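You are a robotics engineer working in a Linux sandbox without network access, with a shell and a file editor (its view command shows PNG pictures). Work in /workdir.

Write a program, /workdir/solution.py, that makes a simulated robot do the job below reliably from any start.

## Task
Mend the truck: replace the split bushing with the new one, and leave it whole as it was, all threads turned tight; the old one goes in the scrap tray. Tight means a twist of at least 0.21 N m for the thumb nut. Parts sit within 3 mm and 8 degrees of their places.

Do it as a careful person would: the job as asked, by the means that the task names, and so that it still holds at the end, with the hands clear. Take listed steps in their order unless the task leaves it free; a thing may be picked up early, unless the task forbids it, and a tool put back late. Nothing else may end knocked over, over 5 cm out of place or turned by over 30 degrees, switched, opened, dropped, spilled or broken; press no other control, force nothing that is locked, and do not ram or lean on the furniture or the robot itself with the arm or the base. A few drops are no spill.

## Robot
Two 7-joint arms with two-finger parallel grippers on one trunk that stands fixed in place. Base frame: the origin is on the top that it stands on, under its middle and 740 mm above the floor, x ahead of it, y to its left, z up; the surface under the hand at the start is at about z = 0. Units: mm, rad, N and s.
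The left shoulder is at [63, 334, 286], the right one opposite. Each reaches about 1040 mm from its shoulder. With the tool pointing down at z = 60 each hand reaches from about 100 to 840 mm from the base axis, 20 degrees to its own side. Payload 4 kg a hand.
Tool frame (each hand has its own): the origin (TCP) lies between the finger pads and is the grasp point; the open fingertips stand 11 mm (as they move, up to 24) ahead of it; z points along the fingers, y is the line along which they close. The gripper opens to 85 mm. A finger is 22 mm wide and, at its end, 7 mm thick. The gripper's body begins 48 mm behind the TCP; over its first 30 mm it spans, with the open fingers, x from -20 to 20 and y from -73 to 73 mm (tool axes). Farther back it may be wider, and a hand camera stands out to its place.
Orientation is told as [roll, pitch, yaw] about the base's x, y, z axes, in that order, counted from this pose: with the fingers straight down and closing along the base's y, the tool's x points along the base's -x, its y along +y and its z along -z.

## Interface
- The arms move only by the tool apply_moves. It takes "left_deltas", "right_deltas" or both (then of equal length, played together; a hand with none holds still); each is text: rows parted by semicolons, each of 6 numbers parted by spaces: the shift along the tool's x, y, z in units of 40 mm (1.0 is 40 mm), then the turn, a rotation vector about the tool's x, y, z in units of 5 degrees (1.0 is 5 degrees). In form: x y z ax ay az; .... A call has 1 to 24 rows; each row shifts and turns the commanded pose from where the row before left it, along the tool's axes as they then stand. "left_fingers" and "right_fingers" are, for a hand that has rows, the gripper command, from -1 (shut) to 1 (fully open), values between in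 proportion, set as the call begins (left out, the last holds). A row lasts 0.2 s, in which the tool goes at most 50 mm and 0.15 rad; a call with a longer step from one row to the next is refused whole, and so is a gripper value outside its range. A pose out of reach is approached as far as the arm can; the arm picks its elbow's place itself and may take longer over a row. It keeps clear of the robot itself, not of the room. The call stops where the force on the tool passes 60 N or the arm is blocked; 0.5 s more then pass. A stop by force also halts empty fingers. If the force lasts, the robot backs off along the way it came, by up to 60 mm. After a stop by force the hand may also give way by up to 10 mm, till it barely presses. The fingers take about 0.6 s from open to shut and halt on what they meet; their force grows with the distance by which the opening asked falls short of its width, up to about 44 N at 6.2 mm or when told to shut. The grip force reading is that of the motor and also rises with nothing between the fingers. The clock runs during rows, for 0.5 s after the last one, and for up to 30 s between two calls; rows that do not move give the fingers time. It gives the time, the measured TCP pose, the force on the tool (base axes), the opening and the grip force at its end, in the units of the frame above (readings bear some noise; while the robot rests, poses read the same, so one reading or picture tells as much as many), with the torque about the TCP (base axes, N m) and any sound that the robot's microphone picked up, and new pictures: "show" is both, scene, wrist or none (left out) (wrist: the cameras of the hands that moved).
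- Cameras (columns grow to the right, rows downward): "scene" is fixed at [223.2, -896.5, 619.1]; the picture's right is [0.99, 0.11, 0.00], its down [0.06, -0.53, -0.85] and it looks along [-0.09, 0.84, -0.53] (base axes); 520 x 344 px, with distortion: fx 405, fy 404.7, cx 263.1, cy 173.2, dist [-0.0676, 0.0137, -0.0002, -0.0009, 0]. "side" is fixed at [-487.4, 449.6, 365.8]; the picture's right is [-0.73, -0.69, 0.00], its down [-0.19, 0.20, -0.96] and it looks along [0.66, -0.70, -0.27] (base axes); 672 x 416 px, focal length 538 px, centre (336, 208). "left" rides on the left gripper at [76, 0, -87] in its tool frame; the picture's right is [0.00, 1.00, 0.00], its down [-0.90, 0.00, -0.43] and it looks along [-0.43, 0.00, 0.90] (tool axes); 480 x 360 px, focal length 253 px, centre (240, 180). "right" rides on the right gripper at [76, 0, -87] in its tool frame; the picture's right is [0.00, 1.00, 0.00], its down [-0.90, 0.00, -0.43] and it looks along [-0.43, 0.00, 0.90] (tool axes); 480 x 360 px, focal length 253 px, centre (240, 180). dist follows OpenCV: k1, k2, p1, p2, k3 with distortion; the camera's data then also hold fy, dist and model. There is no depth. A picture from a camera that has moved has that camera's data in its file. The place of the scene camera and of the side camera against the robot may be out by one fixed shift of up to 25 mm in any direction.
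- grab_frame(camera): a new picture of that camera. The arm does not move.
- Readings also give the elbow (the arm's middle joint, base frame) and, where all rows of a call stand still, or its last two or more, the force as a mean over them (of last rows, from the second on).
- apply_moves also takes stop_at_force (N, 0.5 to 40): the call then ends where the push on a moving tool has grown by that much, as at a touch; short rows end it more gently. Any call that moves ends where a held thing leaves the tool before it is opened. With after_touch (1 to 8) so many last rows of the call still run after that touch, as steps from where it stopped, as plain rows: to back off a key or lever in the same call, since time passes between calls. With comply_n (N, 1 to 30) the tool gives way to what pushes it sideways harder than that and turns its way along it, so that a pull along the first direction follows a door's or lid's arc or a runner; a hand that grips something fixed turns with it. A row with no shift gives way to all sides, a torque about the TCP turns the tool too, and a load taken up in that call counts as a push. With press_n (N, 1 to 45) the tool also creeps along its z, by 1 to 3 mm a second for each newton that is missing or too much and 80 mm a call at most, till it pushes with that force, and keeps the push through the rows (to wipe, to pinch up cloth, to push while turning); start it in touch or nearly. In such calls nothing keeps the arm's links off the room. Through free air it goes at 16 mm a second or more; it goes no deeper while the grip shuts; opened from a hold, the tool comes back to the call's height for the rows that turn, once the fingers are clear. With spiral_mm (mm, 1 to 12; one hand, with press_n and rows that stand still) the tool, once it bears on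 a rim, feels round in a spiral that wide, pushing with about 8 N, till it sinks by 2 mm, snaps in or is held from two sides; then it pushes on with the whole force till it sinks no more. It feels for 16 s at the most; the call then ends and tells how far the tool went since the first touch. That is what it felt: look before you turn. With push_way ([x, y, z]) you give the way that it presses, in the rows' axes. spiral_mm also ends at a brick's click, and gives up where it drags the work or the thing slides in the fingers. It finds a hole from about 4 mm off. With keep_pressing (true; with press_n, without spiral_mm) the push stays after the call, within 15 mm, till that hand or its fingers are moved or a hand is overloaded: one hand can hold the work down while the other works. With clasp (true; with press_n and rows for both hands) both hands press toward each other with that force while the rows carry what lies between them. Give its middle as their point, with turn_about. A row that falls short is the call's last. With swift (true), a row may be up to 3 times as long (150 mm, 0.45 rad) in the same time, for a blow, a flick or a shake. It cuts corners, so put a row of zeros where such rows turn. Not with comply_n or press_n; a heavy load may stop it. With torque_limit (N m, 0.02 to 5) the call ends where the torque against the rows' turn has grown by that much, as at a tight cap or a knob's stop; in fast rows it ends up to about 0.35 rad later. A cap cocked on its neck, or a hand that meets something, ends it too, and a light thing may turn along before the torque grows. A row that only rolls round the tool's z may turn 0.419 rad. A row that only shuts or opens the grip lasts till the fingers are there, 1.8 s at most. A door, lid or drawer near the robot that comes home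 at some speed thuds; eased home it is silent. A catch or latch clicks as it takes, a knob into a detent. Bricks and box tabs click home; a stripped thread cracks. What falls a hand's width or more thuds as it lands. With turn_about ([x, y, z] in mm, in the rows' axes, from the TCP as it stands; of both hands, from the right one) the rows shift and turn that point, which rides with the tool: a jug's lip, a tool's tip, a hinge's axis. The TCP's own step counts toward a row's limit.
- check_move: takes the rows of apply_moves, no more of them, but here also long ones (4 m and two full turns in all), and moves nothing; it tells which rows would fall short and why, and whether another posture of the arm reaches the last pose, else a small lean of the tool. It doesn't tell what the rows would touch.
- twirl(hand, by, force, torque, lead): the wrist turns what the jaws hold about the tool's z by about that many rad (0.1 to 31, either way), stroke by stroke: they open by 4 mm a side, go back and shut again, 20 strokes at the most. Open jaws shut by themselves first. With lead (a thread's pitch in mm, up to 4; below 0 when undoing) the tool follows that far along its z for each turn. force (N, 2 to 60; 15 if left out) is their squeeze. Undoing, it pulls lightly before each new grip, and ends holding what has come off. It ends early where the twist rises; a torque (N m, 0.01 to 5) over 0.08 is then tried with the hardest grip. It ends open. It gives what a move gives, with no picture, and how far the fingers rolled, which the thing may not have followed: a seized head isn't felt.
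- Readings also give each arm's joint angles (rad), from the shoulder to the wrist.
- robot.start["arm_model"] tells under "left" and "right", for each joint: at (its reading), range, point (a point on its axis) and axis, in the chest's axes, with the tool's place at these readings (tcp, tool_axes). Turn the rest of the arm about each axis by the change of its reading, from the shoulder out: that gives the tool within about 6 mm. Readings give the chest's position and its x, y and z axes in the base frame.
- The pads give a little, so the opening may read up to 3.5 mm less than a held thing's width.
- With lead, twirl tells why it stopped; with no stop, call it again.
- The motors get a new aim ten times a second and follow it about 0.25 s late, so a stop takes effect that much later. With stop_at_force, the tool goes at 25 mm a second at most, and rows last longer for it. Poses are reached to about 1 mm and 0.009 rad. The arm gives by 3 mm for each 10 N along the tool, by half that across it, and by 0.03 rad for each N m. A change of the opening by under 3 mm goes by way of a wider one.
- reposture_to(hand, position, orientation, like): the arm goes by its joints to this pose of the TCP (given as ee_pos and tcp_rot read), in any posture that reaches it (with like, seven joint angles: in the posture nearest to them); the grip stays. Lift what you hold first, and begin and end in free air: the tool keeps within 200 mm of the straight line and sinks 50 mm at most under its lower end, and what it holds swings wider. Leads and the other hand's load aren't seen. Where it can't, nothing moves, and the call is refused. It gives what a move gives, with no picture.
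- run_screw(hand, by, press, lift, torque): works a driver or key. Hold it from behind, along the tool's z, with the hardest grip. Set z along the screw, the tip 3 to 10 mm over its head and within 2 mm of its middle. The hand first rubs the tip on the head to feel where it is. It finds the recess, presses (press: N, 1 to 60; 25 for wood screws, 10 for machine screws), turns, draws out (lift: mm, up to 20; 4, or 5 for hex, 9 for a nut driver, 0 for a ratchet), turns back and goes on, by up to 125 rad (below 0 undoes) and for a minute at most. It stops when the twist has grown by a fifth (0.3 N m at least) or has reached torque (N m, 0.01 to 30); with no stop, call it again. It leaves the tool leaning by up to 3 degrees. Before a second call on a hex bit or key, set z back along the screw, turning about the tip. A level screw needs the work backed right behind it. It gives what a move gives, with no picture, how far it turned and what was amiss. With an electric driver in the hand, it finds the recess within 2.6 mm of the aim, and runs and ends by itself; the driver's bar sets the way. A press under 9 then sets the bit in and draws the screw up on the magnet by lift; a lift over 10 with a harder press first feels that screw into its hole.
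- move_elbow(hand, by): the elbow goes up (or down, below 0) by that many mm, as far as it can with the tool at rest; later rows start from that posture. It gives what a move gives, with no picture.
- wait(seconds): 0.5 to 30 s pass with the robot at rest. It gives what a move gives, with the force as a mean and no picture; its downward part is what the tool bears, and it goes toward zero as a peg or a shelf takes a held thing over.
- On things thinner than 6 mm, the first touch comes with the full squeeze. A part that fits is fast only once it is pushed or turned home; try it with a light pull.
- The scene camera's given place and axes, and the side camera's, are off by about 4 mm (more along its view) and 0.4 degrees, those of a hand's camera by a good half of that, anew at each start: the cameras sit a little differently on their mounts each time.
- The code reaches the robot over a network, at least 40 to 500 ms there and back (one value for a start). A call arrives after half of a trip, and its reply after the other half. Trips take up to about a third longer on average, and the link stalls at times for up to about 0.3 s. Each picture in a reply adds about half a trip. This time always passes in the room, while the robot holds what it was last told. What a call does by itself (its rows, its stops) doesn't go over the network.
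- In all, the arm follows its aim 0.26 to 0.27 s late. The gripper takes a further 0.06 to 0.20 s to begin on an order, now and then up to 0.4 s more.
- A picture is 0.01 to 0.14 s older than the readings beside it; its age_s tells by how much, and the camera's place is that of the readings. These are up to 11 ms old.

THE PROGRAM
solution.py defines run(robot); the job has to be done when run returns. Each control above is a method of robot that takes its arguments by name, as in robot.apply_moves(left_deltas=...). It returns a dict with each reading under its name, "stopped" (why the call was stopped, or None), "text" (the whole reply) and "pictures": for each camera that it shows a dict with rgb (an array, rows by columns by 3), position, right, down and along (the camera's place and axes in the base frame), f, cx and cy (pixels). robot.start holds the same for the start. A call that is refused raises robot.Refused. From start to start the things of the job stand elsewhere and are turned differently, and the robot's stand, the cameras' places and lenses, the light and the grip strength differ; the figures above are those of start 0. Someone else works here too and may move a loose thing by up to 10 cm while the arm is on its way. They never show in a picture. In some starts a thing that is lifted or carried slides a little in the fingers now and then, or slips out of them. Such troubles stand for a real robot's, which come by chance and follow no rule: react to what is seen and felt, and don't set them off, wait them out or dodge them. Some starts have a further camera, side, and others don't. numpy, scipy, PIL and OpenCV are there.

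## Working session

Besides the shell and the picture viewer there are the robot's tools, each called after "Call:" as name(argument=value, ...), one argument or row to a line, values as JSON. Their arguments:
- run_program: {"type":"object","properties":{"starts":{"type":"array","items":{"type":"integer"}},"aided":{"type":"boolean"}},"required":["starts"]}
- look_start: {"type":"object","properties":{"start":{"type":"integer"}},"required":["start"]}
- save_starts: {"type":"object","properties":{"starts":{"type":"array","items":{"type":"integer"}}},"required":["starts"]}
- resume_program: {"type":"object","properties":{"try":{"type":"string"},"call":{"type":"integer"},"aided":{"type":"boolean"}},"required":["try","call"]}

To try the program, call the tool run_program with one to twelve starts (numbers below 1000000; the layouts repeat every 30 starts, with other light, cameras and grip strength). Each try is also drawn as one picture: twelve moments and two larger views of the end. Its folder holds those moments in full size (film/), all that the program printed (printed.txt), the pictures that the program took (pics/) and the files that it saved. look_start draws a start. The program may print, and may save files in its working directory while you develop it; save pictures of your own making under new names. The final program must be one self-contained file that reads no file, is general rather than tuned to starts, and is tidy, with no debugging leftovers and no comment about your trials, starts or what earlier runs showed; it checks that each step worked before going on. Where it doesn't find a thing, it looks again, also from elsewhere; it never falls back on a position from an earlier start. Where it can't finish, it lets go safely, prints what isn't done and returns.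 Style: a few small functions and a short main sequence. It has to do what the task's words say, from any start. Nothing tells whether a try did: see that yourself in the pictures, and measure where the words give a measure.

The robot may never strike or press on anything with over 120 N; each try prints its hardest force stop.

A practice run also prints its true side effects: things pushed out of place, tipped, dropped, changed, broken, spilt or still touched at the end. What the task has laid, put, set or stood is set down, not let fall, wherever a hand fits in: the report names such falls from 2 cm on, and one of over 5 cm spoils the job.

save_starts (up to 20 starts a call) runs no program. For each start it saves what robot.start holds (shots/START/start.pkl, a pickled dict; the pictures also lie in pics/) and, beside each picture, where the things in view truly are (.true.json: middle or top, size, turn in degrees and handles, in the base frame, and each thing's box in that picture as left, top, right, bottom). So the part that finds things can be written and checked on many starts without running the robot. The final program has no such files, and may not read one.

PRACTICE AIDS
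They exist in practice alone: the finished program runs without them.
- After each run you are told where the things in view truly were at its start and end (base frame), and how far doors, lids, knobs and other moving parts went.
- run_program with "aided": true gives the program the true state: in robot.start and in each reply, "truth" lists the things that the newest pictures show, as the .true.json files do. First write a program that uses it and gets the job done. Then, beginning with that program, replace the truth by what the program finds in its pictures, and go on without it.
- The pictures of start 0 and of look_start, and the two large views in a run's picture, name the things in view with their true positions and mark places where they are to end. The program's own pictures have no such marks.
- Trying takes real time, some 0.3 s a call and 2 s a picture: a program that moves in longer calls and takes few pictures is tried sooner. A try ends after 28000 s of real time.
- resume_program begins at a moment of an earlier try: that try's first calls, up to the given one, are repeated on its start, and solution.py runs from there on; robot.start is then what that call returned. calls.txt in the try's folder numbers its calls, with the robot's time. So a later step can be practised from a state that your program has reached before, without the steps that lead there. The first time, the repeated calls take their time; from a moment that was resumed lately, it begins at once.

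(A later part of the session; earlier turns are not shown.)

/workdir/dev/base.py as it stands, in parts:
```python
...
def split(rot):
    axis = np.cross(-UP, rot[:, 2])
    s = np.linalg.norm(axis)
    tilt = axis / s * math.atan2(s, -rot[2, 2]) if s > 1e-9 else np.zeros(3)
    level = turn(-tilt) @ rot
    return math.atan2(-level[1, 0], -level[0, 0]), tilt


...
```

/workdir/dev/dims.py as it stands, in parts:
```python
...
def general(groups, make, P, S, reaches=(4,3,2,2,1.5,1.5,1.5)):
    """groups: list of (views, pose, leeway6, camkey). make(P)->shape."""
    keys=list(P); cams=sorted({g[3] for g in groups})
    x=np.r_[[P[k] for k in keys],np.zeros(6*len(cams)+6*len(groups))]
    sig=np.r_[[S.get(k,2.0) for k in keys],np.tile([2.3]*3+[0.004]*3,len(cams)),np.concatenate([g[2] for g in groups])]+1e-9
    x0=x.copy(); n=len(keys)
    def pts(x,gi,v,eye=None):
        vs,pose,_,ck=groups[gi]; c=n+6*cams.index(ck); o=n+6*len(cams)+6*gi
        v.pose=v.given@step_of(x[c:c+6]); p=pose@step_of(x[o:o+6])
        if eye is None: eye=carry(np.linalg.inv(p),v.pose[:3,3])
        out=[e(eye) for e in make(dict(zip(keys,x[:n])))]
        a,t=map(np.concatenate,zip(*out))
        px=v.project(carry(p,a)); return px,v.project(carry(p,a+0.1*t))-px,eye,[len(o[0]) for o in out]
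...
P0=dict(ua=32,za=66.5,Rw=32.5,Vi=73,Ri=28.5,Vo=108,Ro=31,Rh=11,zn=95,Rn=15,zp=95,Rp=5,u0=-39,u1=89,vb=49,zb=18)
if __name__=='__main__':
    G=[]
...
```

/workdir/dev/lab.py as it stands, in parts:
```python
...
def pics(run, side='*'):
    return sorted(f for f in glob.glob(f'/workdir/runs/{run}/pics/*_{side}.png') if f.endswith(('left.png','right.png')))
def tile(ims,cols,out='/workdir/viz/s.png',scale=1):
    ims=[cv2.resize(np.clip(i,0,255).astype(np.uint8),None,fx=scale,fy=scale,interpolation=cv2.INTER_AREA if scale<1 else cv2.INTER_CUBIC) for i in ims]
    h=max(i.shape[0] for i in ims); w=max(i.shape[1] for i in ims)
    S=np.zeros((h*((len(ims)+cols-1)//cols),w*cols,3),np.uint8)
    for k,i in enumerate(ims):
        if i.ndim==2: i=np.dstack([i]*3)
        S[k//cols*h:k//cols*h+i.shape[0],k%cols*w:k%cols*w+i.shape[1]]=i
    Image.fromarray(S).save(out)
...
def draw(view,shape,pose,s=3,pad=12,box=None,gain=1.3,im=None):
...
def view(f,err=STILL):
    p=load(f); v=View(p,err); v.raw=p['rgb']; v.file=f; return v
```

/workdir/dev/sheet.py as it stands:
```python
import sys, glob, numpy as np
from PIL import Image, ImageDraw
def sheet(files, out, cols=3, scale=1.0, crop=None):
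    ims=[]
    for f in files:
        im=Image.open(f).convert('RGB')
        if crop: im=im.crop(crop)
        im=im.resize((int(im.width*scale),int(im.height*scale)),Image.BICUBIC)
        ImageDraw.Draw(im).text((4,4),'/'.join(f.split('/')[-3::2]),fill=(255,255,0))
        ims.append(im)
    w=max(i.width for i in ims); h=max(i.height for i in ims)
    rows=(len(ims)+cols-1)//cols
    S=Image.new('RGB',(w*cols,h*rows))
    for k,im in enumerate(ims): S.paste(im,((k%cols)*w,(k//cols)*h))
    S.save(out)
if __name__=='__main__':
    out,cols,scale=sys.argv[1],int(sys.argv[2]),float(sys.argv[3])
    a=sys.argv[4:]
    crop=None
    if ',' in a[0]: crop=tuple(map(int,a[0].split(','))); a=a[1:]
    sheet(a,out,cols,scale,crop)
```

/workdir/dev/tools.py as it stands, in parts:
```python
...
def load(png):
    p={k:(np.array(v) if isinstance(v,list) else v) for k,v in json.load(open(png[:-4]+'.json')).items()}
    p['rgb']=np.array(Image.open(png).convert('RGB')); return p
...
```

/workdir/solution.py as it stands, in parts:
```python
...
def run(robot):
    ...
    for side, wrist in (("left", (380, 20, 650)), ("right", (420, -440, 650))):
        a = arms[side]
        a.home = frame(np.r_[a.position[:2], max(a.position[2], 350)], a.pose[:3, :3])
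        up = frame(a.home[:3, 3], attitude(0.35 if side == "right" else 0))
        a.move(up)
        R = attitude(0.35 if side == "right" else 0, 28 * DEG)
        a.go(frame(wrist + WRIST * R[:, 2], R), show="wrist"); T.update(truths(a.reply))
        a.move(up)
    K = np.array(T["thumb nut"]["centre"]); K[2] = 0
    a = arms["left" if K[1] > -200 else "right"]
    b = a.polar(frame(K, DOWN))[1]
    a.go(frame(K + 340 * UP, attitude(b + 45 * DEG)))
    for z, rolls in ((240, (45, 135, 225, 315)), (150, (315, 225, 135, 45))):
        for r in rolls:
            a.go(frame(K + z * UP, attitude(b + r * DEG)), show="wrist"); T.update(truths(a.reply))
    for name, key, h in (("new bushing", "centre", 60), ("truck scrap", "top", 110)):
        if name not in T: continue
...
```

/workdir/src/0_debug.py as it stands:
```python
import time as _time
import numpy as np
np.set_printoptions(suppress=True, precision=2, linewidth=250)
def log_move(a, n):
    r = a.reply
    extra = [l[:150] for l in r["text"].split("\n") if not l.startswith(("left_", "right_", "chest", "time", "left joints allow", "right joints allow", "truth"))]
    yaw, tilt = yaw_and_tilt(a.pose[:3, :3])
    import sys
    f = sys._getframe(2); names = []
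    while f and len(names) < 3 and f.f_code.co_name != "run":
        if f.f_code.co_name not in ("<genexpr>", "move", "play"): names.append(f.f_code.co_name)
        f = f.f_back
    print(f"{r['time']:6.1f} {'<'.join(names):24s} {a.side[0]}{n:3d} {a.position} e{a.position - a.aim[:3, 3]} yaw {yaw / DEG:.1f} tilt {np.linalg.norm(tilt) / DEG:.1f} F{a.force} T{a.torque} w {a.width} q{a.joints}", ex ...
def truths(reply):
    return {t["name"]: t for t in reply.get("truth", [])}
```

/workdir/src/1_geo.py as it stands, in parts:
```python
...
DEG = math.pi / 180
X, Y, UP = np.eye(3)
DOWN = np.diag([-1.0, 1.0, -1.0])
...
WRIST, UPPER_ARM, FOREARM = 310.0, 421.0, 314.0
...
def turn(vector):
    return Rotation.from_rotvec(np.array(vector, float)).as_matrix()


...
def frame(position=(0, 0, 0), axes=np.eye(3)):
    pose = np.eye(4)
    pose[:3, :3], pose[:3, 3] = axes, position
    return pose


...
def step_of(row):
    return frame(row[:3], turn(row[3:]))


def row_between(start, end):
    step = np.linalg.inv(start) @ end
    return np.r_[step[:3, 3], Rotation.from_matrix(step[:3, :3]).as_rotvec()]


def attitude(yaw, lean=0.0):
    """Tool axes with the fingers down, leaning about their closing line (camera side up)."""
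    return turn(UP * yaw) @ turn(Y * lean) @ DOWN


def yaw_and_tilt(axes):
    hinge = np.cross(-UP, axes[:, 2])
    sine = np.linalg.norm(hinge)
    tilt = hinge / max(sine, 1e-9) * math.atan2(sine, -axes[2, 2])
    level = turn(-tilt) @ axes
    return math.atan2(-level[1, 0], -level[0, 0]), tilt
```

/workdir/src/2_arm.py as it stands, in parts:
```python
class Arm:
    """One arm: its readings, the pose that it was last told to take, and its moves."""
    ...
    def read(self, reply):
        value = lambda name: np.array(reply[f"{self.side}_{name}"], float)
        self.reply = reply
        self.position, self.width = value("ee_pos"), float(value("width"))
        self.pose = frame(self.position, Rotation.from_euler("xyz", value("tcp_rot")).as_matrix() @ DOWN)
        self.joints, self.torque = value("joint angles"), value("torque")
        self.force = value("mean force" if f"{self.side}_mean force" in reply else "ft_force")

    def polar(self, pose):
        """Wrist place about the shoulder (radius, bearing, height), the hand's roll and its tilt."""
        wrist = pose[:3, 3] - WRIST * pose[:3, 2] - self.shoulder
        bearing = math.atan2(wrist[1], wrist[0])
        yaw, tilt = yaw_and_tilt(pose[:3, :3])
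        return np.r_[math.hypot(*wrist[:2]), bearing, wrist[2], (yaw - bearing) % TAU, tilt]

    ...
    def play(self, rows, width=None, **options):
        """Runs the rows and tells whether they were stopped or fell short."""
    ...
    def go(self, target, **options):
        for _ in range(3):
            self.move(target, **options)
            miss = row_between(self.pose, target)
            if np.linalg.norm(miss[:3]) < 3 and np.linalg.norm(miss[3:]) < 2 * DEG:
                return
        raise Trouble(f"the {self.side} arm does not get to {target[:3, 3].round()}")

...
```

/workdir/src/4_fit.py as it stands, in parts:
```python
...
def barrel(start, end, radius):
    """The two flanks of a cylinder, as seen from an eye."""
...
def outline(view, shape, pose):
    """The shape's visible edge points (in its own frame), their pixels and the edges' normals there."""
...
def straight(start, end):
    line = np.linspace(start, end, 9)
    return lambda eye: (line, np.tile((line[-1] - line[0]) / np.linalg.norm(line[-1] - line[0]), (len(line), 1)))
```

View /workdir/viz/s.png

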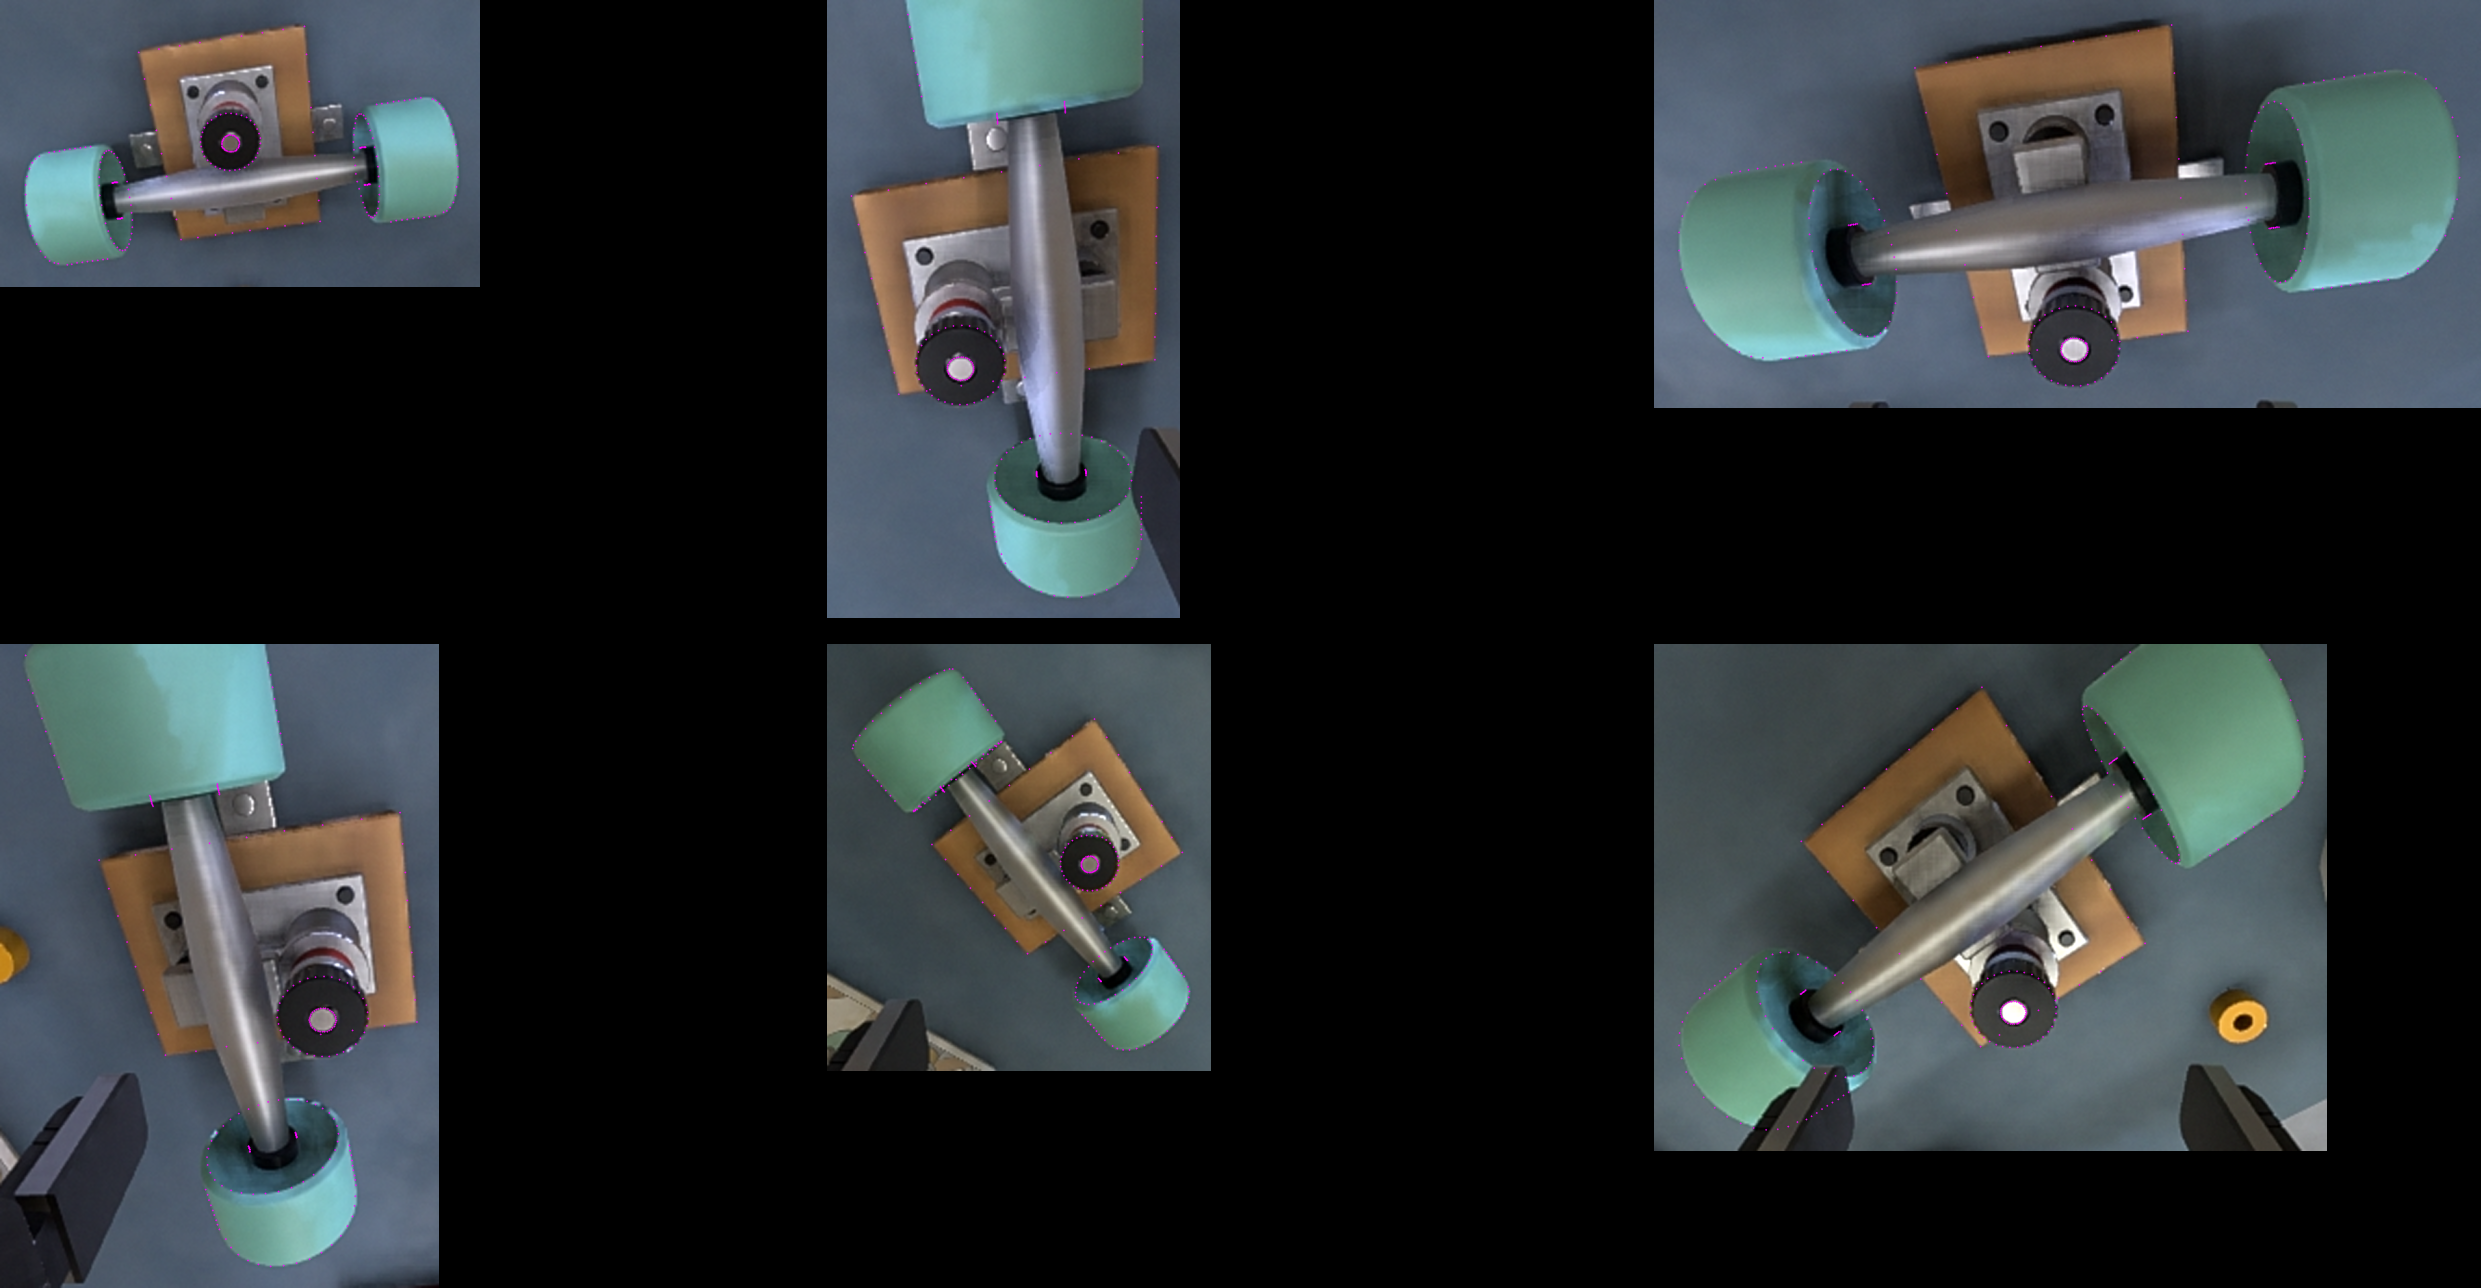

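```bash
cd /workdir && for r in 005 006 007 008 009 010 011; do python3 - $r <<'E'
import sys
exec(open('/workdir/dev/lab.py').read())
for f in pics(sys.argv[1]+'_start23','right'):
    v=view(f); T=v.given@np.linalg.inv(frame([76,0,-87],np.c_[[0,1,0],[-.9024,0,-.4311],[-.4311,0,.9024]]))
    y,t=yaw_and_tilt(T[:3,:3]); print(f.split('/')[-3][:3],f.split('/')[-1][:3],T[:3,3].round(),round(y/DEG),round(np.linalg.norm(t)/DEG),end=' | ')
print()
E
done; python3 dev/sheet.py viz/s.png 5 0.8 $(ls runs/009_start23/pics/*right.png runs/011_start23/pics/*right.png | grep -v "/1[456][25689]_\|/158" )
```

```text
005 000 [ 386. -495.  340.] 0 0 | 005 062 [ 346. -433.  161.] 45 0 | 005 065 [ 347. -431.  110.] 45 0 | 005 068 [ 347. -432.  110.] -143 0 | 
006 071 [ 346. -432.  111.] 37 0 | 006 074 [ 347. -432.  113.] 36 0 | 006 077 [ 346. -432.  115.] 36 0 | 006 080 [ 347. -432.  116.] 36 0 | 006 083 [ 346. -432.  117.] 36 0 | 006 086 [ 347. -432.  123.] 36 0 | 006 087 [ 347. -432.  152.] 36 0 | 006 088 [ 347. -432.  182.] 45 0 | 
007 090 [ 346. -433.  183.] 45 0 | 007 098 [ 418. -504.  139.] 44 0 | 007 102 [ 347. -431.  125.] 45 0 | 007 109 [ 347. -432.   98.] 45 0 | 007 111 [ 347. -432.  151.] 45 0 | 007 118 [ 385. -518.  143.] 44 0 | 007 123 [ 347. -432.  125.] 45 0 | 007 129 [ 347. -432.   86.] 45 1 | 007 131 [ 346. -431.  150.] 45 0 | 007 138 [ 360. -524.  145.] 45 1 | 007 143 [ 347. -431.  125.] 45 0 | 007 145 [ 382. -397.  152.] 45 20 | 007 147 [ 379. -399.  156.] 72 15 | 007 149 [ 379. -398.  156.] 73 15 | 
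008 000 [ 386. -495.  340.] 0 0 | 008 054 [ 347. -432.  150.] 108 0 | 008 056 [ 347. -432.  150.] 45 0 | 
009 056 [ 347. -432.  151.] 45 0 | 009 062 [ 301. -531.   70.] 45 0 | 009 068 [ 346. -431.  140.] 45 0 | 009 074 [ 270. -571.   70.] 45 0 | 009 080 [ 347. -432.  140.] 45 0 | 009 086 [ 320. -600.   70.] 45 0 | 009 088 [ 386. -393.  140.] 45 0 | 009 093 [ 388. -392.   90.] 45 0 | 
010 099 [ 389. -389.   76.] 45 0 | 010 104 [ 389. -390.  135.] 45 0 | 010 105 [ 388. -389.  171.] 45 0 | 010 111 [ 465. -661.   44.] 45 0 | 010 113 [ 465. -661.   43.] 45 0 | 010 114 [ 465. -660.   88.] 45 0 | 010 115 [ 462. -661.  169.] 45 0 | 010 116 [ 345. -431.  148.] 45 0 | 010 117 [ 381. -396.  128.] 45 17 | 010 119 [ 346. -431.   99.] 45 0 | 010 123 [ 346. -432.   65.] 45 0 | 010 124 [ 346. -432.  129.] 45 0 | 010 126 [ 348. -430.  119.] 45 0 | 010 127 [ 346. -432.   64.] 45 0 | 
011 136 [ 447. -679.   77.] 46 12 | 011 145 [ 453. -675.  151.] 45 13 | 011 146 [ 388. -391.  136.] 45 13 | 011 149 [ 385. -389.  107.] 45 13 | 011 158 [ 386. -392.   77.] 46 4 | 011 162 [ 394. -384.  126.] 45 13 | 011 165 [ 321. -600.   50.] 45 0 | 011 168 [ 321. -600.  131.] 45 0 | 011 173 [ 347. -432.  123.] 45 0 | 011 178 [ 346. -431.  139.] 45 0 | 011 180 [ 270. -570.   48.] 45 0 | 011 185 [ 270. -570.  128.] 45 0 | 011 193 [ 346. -433.  123.] 45 0 | 011 198 [ 347. -431.  140.] 45 0 | 011 200 [ 299. -530.   50.] 45 0 | 011 207 [ 299. -530.  130.] 45 0 | 011 215 [ 347. -433.  129.] 45 0 | 
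```

View /workdir/viz/s.png

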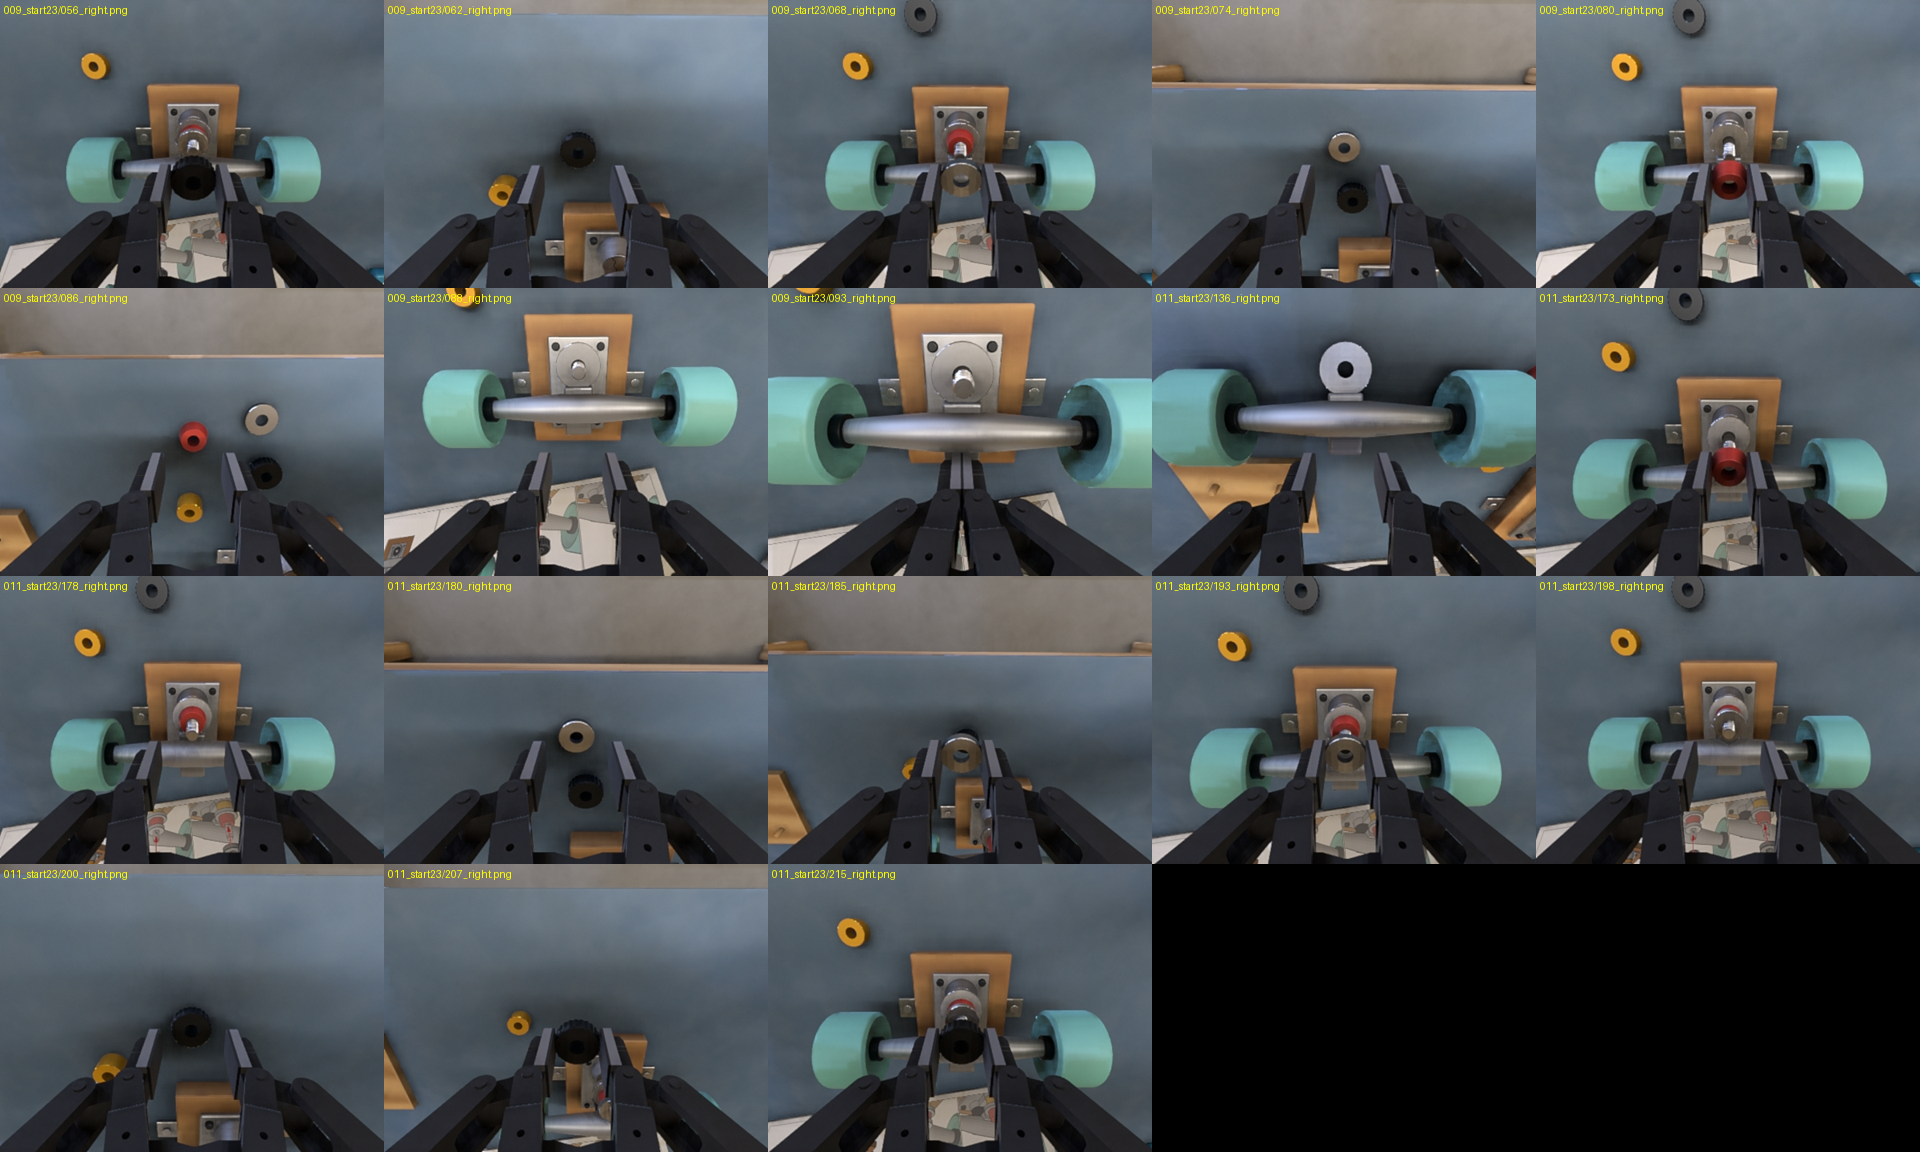

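```bash
cd /workdir && cat > dev/dims2.py <<'E'
exec(open('/workdir/dev/dims.py').read().split("if __name__")[0])
G=[]
for r,K,U in (('012_start30',(140,-150),0),('012_start35',(275.7,-360.6),45),('012_start51',(140,-150),0),('012_start52',(140,-150),0)):
    V=[view(f) for f in pics(r)[2:]]; V=[v for v in V if v.pose[2,3]<335 and np.hypot(*(v.pose[:2,3]-K))<90 and v.pose[2,2]<-0.89 and v.pose[2,2]>-0.91]
    G.append((V,frame((*K,0),turn(UP*U*DEG)),[1,1,0,0,0,0.01],r))
vw=lambda r,*n:[view(f'runs/{r:03d}_start23/pics/{i:03d}_right.png') for i in n]
G.append((vw(5,62,65,68),frame((346.4,-431.3,0),turn(UP*45*DEG)),[0.3,0.3,0,0,0,0.01],'23'))
P0.update(Vi=71,zn=93.3,zp=94.6,zb=16.5,ua=32.7)
P,poses=general(G,truck,P0,dict(za=0.01),reaches=(6,6,4,3,2,2,1.5,1.5))
err=np.linalg.inv(G[-1][0][0].given)@G[-1][0][0].pose
import pickle; pickle.dump((P,row_between(np.eye(4),err)),open('dev/dims.pkl','wb'))
E
python3 dev/dims2.py | sed 's/np.float64//g'
cat > dev/dims3.py <<'E'
exec(open('/workdir/dev/dims.py').read().split("if __name__")[0])
import pickle; P,err=pickle.load(open('dev/dims.pkl','rb'))
def vw(r,*n):
    V=[view(f'runs/{r:03d}_start23/pics/{i:03d}_right.png') for i in n]
    for v in V: v.given=v.given@step_of(err)
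    return V
import builtins
src_=open('/workdir/dev/dims.py').read().split("if __name__")[0].replace("np.tile([2.3]*3+[0.004]*3","np.tile([0.3]*3+[0.001]*3"); exec(src_)
def H(p):
    s=[]
    for k in (-1,1):
        c=lambda v:(0,k*v,0)
        s+=[barrel(c(80),c(104),32.5),rim(c(P['Vi']),-k*Y,P['Ri'],True),rim(c(P['Vo']),k*Y,P['Ro']),barrel(c(67),c(70),P['Rh'])]
    return s+[rim((p['ur'],0,p['zr']),UP,p['Rr'],True),rim((p['ur'],0,p['zr']),UP,p['Rq'],True),straight((p['ut'],-9,p['zt']),(p['ut'],9,p['zt']))]
ax=lambda x,y,z,yaw,pitch: frame((x,y,z),turn(UP*yaw*DEG)@turn(Y*pitch*DEG))
G=[(vw(10,113,114,115)+vw(11,136),ax(435.1,-690.9,32.5,45.7,-25),[2,2,0.2,0.003,0.05,0.02],'a'),
   (vw(9,88,93),ax(369.5,-408.2,65,45,3),[1,1,2,0.02,0.05,0.02],'a'),
   (vw(11,162),ax(368.5,-409,71,46,-8),[2,2,2,0.02,0.05,0.02],'a'),
   (vw(10,104),ax(369.5,-408.2,124.5,45,3),[2,2,2,0.02,0.05,0.02],'a'),
   (vw(11,146),ax(369.5,-408.2,136,45,0),[2,2,2,0.02,0.05,0.02],'a')]
Q,poses=general(G,H,dict(ur=-P['ua'],zr=-5.5,Rr=17.5,Rq=5.6,ut=26.5,zt=-1),dict(ur=0.1,zr=0.3),reaches=(8,8,6,6,4,3,2,2,1.5,1.5))
tile([draw(v,H(Q),p,s=2,box=(0,20,480,290),gain=1) for g,p in zip(G,poses) for v in g[0]],3,scale=0.8)
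def part(p): return [rim((0,0,p['h']),UP,p['Rt']),rim((0,0,p['hh']),UP,p['Rh'],True),rim((0,0,p['b']),-UP,p['Rb'])]
ims=[]
for name,pos,V,p0 in (('nut',(299.3,-529.9,0),vw(9,62,74)+vw(11,200,180)+vw(10,116,117),dict(h=15,hh=16,Rt=14.5,Rh=5.5,b=1,Rb=14.5)),
    ('washer',(270.6,-570.3,0),vw(9,74,86)+vw(11,165,180),dict(h=6,hh=6,Rt=13.3,Rh=5.5,b=0,Rb=13.3)),
    ('cone',(320.4,-599.2,0),vw(9,86)+vw(11,165)+vw(10,115),dict(h=12,hh=12,Rt=10,Rh=5.5,b=0,Rb=12.5)),
    ('new',(379,-547,0),vw(10,116,117,119,123,127)+vw(9,86),dict(h=15,hh=15,Rt=12.3,Rh=5.5,b=0,Rb=12.3))):
    print(name); Q,poses=general([(V,frame(pos),[1,1,0,0,0,0],'a')],part,p0,dict(h=0.7,hh=0.3,b=0.5))
    ims+=[draw(v,part(Q),poses[0],s=5,pad=8) for v in V if len(outline(v,part(Q),poses[0])[0])]
tile(ims,7,out='viz/t.png',scale=0.7)
E
python3 dev/dims3.py | sed 's/np.float64//g'
```

```text
{'ua': (32.77), 'za': (66.5), 'Rw': (32.51), 'Vi': (70.71), 'Ri': (28.72), 'Vo': (108.78), 'Ro': (31.31), 'Rh': (10.4), 'zn': (92.95), 'Rn': (14.52), 'zp': (94.56), 'Rp': (4.27), 'u0': (-39.83), 'u1': (89.63), 'vb': (49.66), 'zb': (16.5)}
inlier share per edge [0.81, 0.73, 0.62, 0.85, 0.8, 0.71, 0.65, 0.85, 0.72, 0.88, 0.64, 0.73, 0.72, 0.81]
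012_start30 [-1.96  0.13 -4.65] [-0.09  0.38  0.19] raw [-1.96006, 0.12595, -4.64714, -0.0015, 0.00662, 0.00324]
012_start35 [ 0.72 -0.23  4.25] [-0.1   0.08  0.04] raw [0.71847, -0.22923, 4.25031, -0.00183, 0.00148, 0.00067]
012_start51 [-0.92  1.2  -2.09] [ 0.14 -0.01  0.04] raw [-0.91654, 1.19763, -2.0922, 0.0024, -0.0001, 0.00061]
012_start52 [-0.47  0.54 -0.45] [ 0.05 -0.04  0.03] raw [-0.47302, 0.53989, -0.45302, 0.00089, -0.00078, 0.00056]
23 [-0.81 -1.03 -2.1 ] [-0.08 -0.04 -0.02] raw [-0.80745, -1.03361, -2.10228, -0.00147, -0.00069, -0.00034]
  pose [ 0.19  0.12 -0.  ] [ 0.   -0.    0.08]
  pose [0.83 0.35 0.  ] [ 0.   -0.    0.21]
  pose [ 0.06 -0.38 -0.  ] [-0.    0.   -0.06]
  pose [0.23 0.42 0.  ] [-0.   -0.   -0.14]
  pose [-0.51 -0.56 -0.  ] [ 0.  -0.  -0.1]
{'ur': (-32.9), 'zr': (-5.67), 'Rr': (17.65), 'Rq': (5.45), 'ut': (26.51), 'zt': (-2.27)}
inlier share per edge [0.68, 0.68, 0.33, 0.44, 0.61, 0.67, 0.31, 0.44, 0.65, 0.76, 0.56]
a [ 0.15  0.18 -0.54] [ 0.04  0.   -0.01] raw [0.14658, 0.17686, -0.53715, 0.00066, 7e-05, -0.00013]
  pose [-0.22 -0.33  0.05] [-0.07 -0.26 -0.29]
  pose [ 0.26 -0.89  1.11] [ 0.66  1.19 -0.41]
  pose [-1.14 -0.57  2.6 ] [ 0.41 -0.45 -0.34]
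  pose [-0.16 -0.77 -0.13] [0.05 1.55 0.37]
  pose [-1.14 -0.36  0.57] [-0.26 -0.88 -0.13]
nut
{'h': (14.95), 'hh': (15.74), 'Rt': (14.07), 'Rh': (4.92), 'b': (1.19), 'Rb': (12.85)}
inlier share per edge [0.55, 0.75, 0.38]
a [ 0.06  0.14 -0.18] [0.01 0.01 0.01] raw [0.06227, 0.14087, -0.18087, 0.00022, 9e-05, 0.00015]
  pose [ 0.07 -0.92 -0.  ] [ 0. -0.  0.]
washer
{'h': (5.36), 'hh': (5.93), 'Rt': (13.42), 'Rh': (4.87), 'b': (0.25), 'Rb': (11.95)}
inlier share per edge [0.64, 0.76, 0.44]
a [ 0.04  0.12 -0.05] [-0.03  0.01 -0.  ] raw [0.04306, 0.11768, -0.0491, -0.00055, 0.00026, -5e-05]
  pose [-0.34 -0.96 -0.  ] [ 0. -0.  0.]
cone
{'h': (11.7), 'hh': (11.94), 'Rt': (10.56), 'Rh': (4.65), 'b': (-0.02), 'Rb': (12.21)}
inlier share per edge [0.83, 0.85, 0.74]
a [ 0.02  0.09 -0.1 ] [ 0.02  0.02 -0.06] raw [0.01566, 0.08567, -0.10206, 0.00043, 0.00036, -0.00099]
  pose [-0.29 -0.49 -0.  ] [ 0. -0. -0.]
new
{'h': (14.37), 'hh': (14.76), 'Rt': (12.56), 'Rh': (4.87), 'b': (0.06), 'Rb': (12.11)}
inlier share per edge [0.95, 0.95, 0.88]
a [-0.02  0.33 -0.45] [ 0.01  0.06 -0.06] raw [-0.01995, 0.33059, -0.4515, 0.00022, 0.00104, -0.00099]
  pose [-0.62 -0.17 -0.  ] [ 0. -0. -0.]
```

View /workdir/viz/s.png

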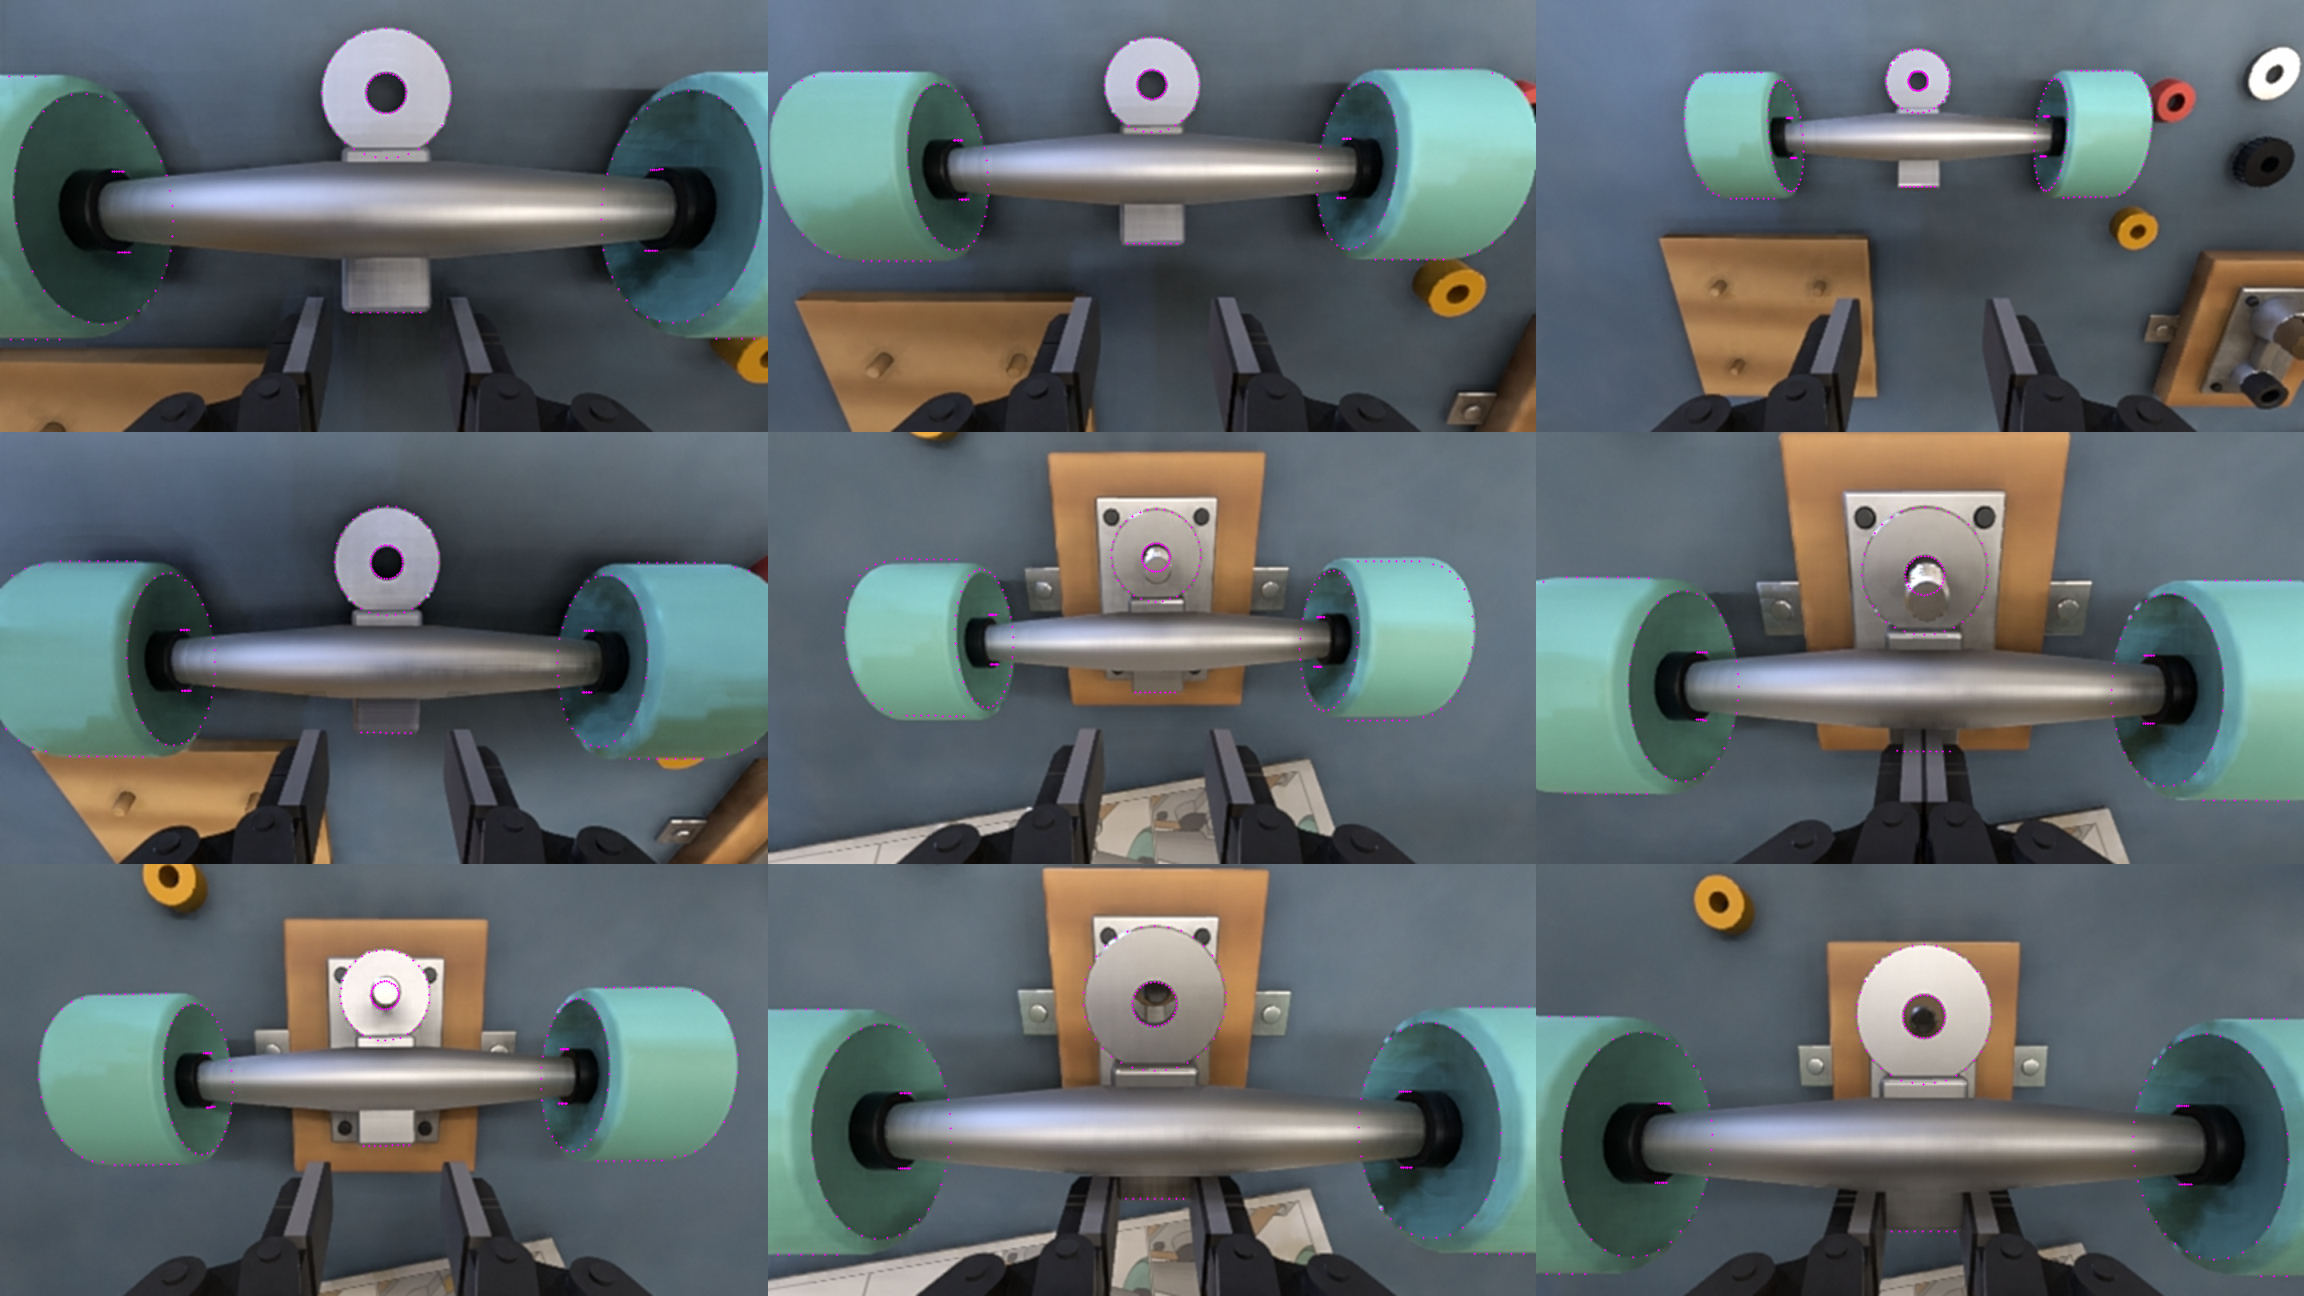

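View /workdir/viz/t.png

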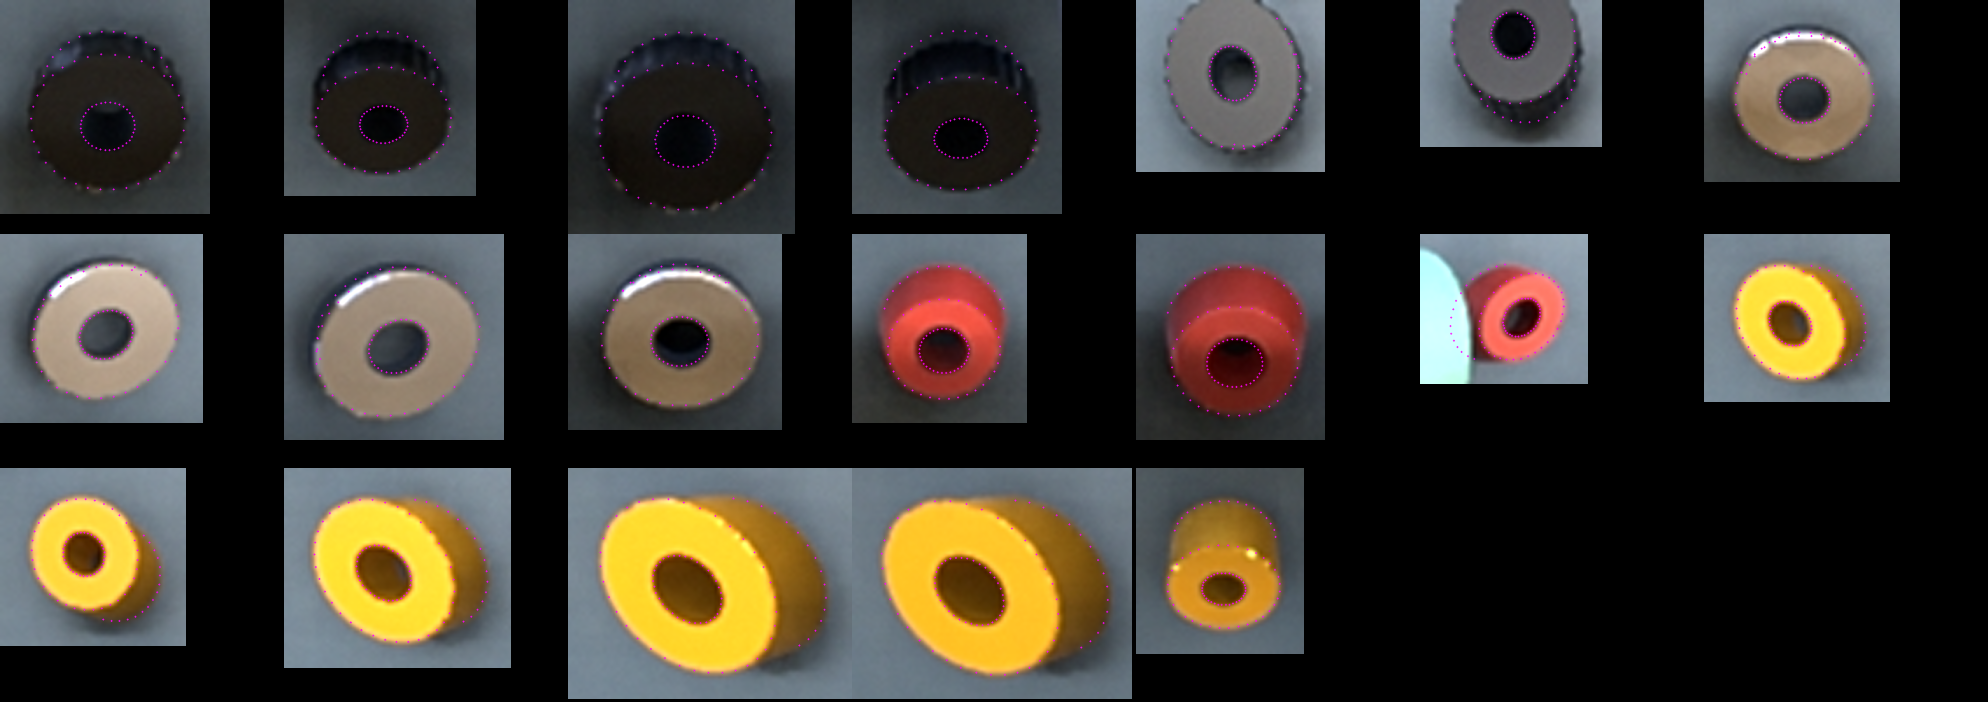

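```bash
cd /workdir && cat > dev/d2.py <<'E'


def swivel(a):
    w = a.position - WRIST * a.pose[:3, 2] - a.shoulder; w /= np.linalg.norm(w)
    e = np.array(a.reply[f"{a.side}_elbow"]) - a.shoulder
    side = np.cross(UP, w); side /= np.linalg.norm(side)
    return round(math.degrees(math.atan2(e @ side, e @ np.cross(w, side))))


def run(robot):
    T = truths(robot.start)
    if "thumb nut" not in T: T = truths(robot.grab_frame(camera="scene"))
    K = np.array(T["thumb nut"]["centre"]); K[2] = 0
    a = Arm(robot, "left" if K[1] > -200 else "right")
    b = a.polar(frame(K, DOWN))[1]
    a.go(frame(np.r_[a.position[:2], 340], a.pose[:3, :3]))
    a.go(frame(K + 340 * UP, attitude(b + 60 * DEG)))
    a.go(frame(K + 128 * UP, attitude(b + 60 * DEG)), width=40)
    def roll(angle, rate):
        n = math.ceil(abs(angle) / rate); t = a.reply["time"]
        for i in range(0, n, 24):
            a.play([np.r_[0, 0, 0, 0, 0, angle / n]] * min(24, n - i))
        print("      ROLL", angle, rate, "swivel", swivel(a), "dt %.1f" % (a.reply["time"] - t))
    def elbow():
        t = a.reply["time"]; p = a.position
        a.read(robot.move_elbow(hand=a.side, by=300)); print("      ELBOW", swivel(a), a.position - p, a.joints, "dt %.1f" % (a.reply["time"] - t), a.reply["text"][-200:])
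    for rate in (0.145, 0.25, 0.41):
        for i in range(2):
            roll(-4.2, rate); roll(4.2, rate)
        elbow()
    for d in (4.2, -4.2):
        q = a.joints.copy(); q[6] += d * (1 if a.side == "right" else -1)
        t = a.reply["time"]; tgt = a.aim @ step_of(np.r_[0, 0, 0, 0, 0, -d])
        try:
            a.read(robot.reposture_to(hand=a.side, position=tgt[:3, 3].tolist(), orientation=Rotation.from_matrix(tgt[:3, :3] @ DOWN).as_euler("xyz").tolist(), like=q.tolist()))
            a.aim = tgt
            print("      REPOSTURE", swivel(a), a.position, a.joints, "dt %.1f" % (a.reply["time"] - t), a.reply["text"][-300:])
        except robot.Refused as e:
            print("refused", e)
    roll(-0.1, 0.1)
E
cat src/0_debug.py src/1_geo.py src/2_arm.py dev/d2.py > solution.py
```

```text
(no output)
```

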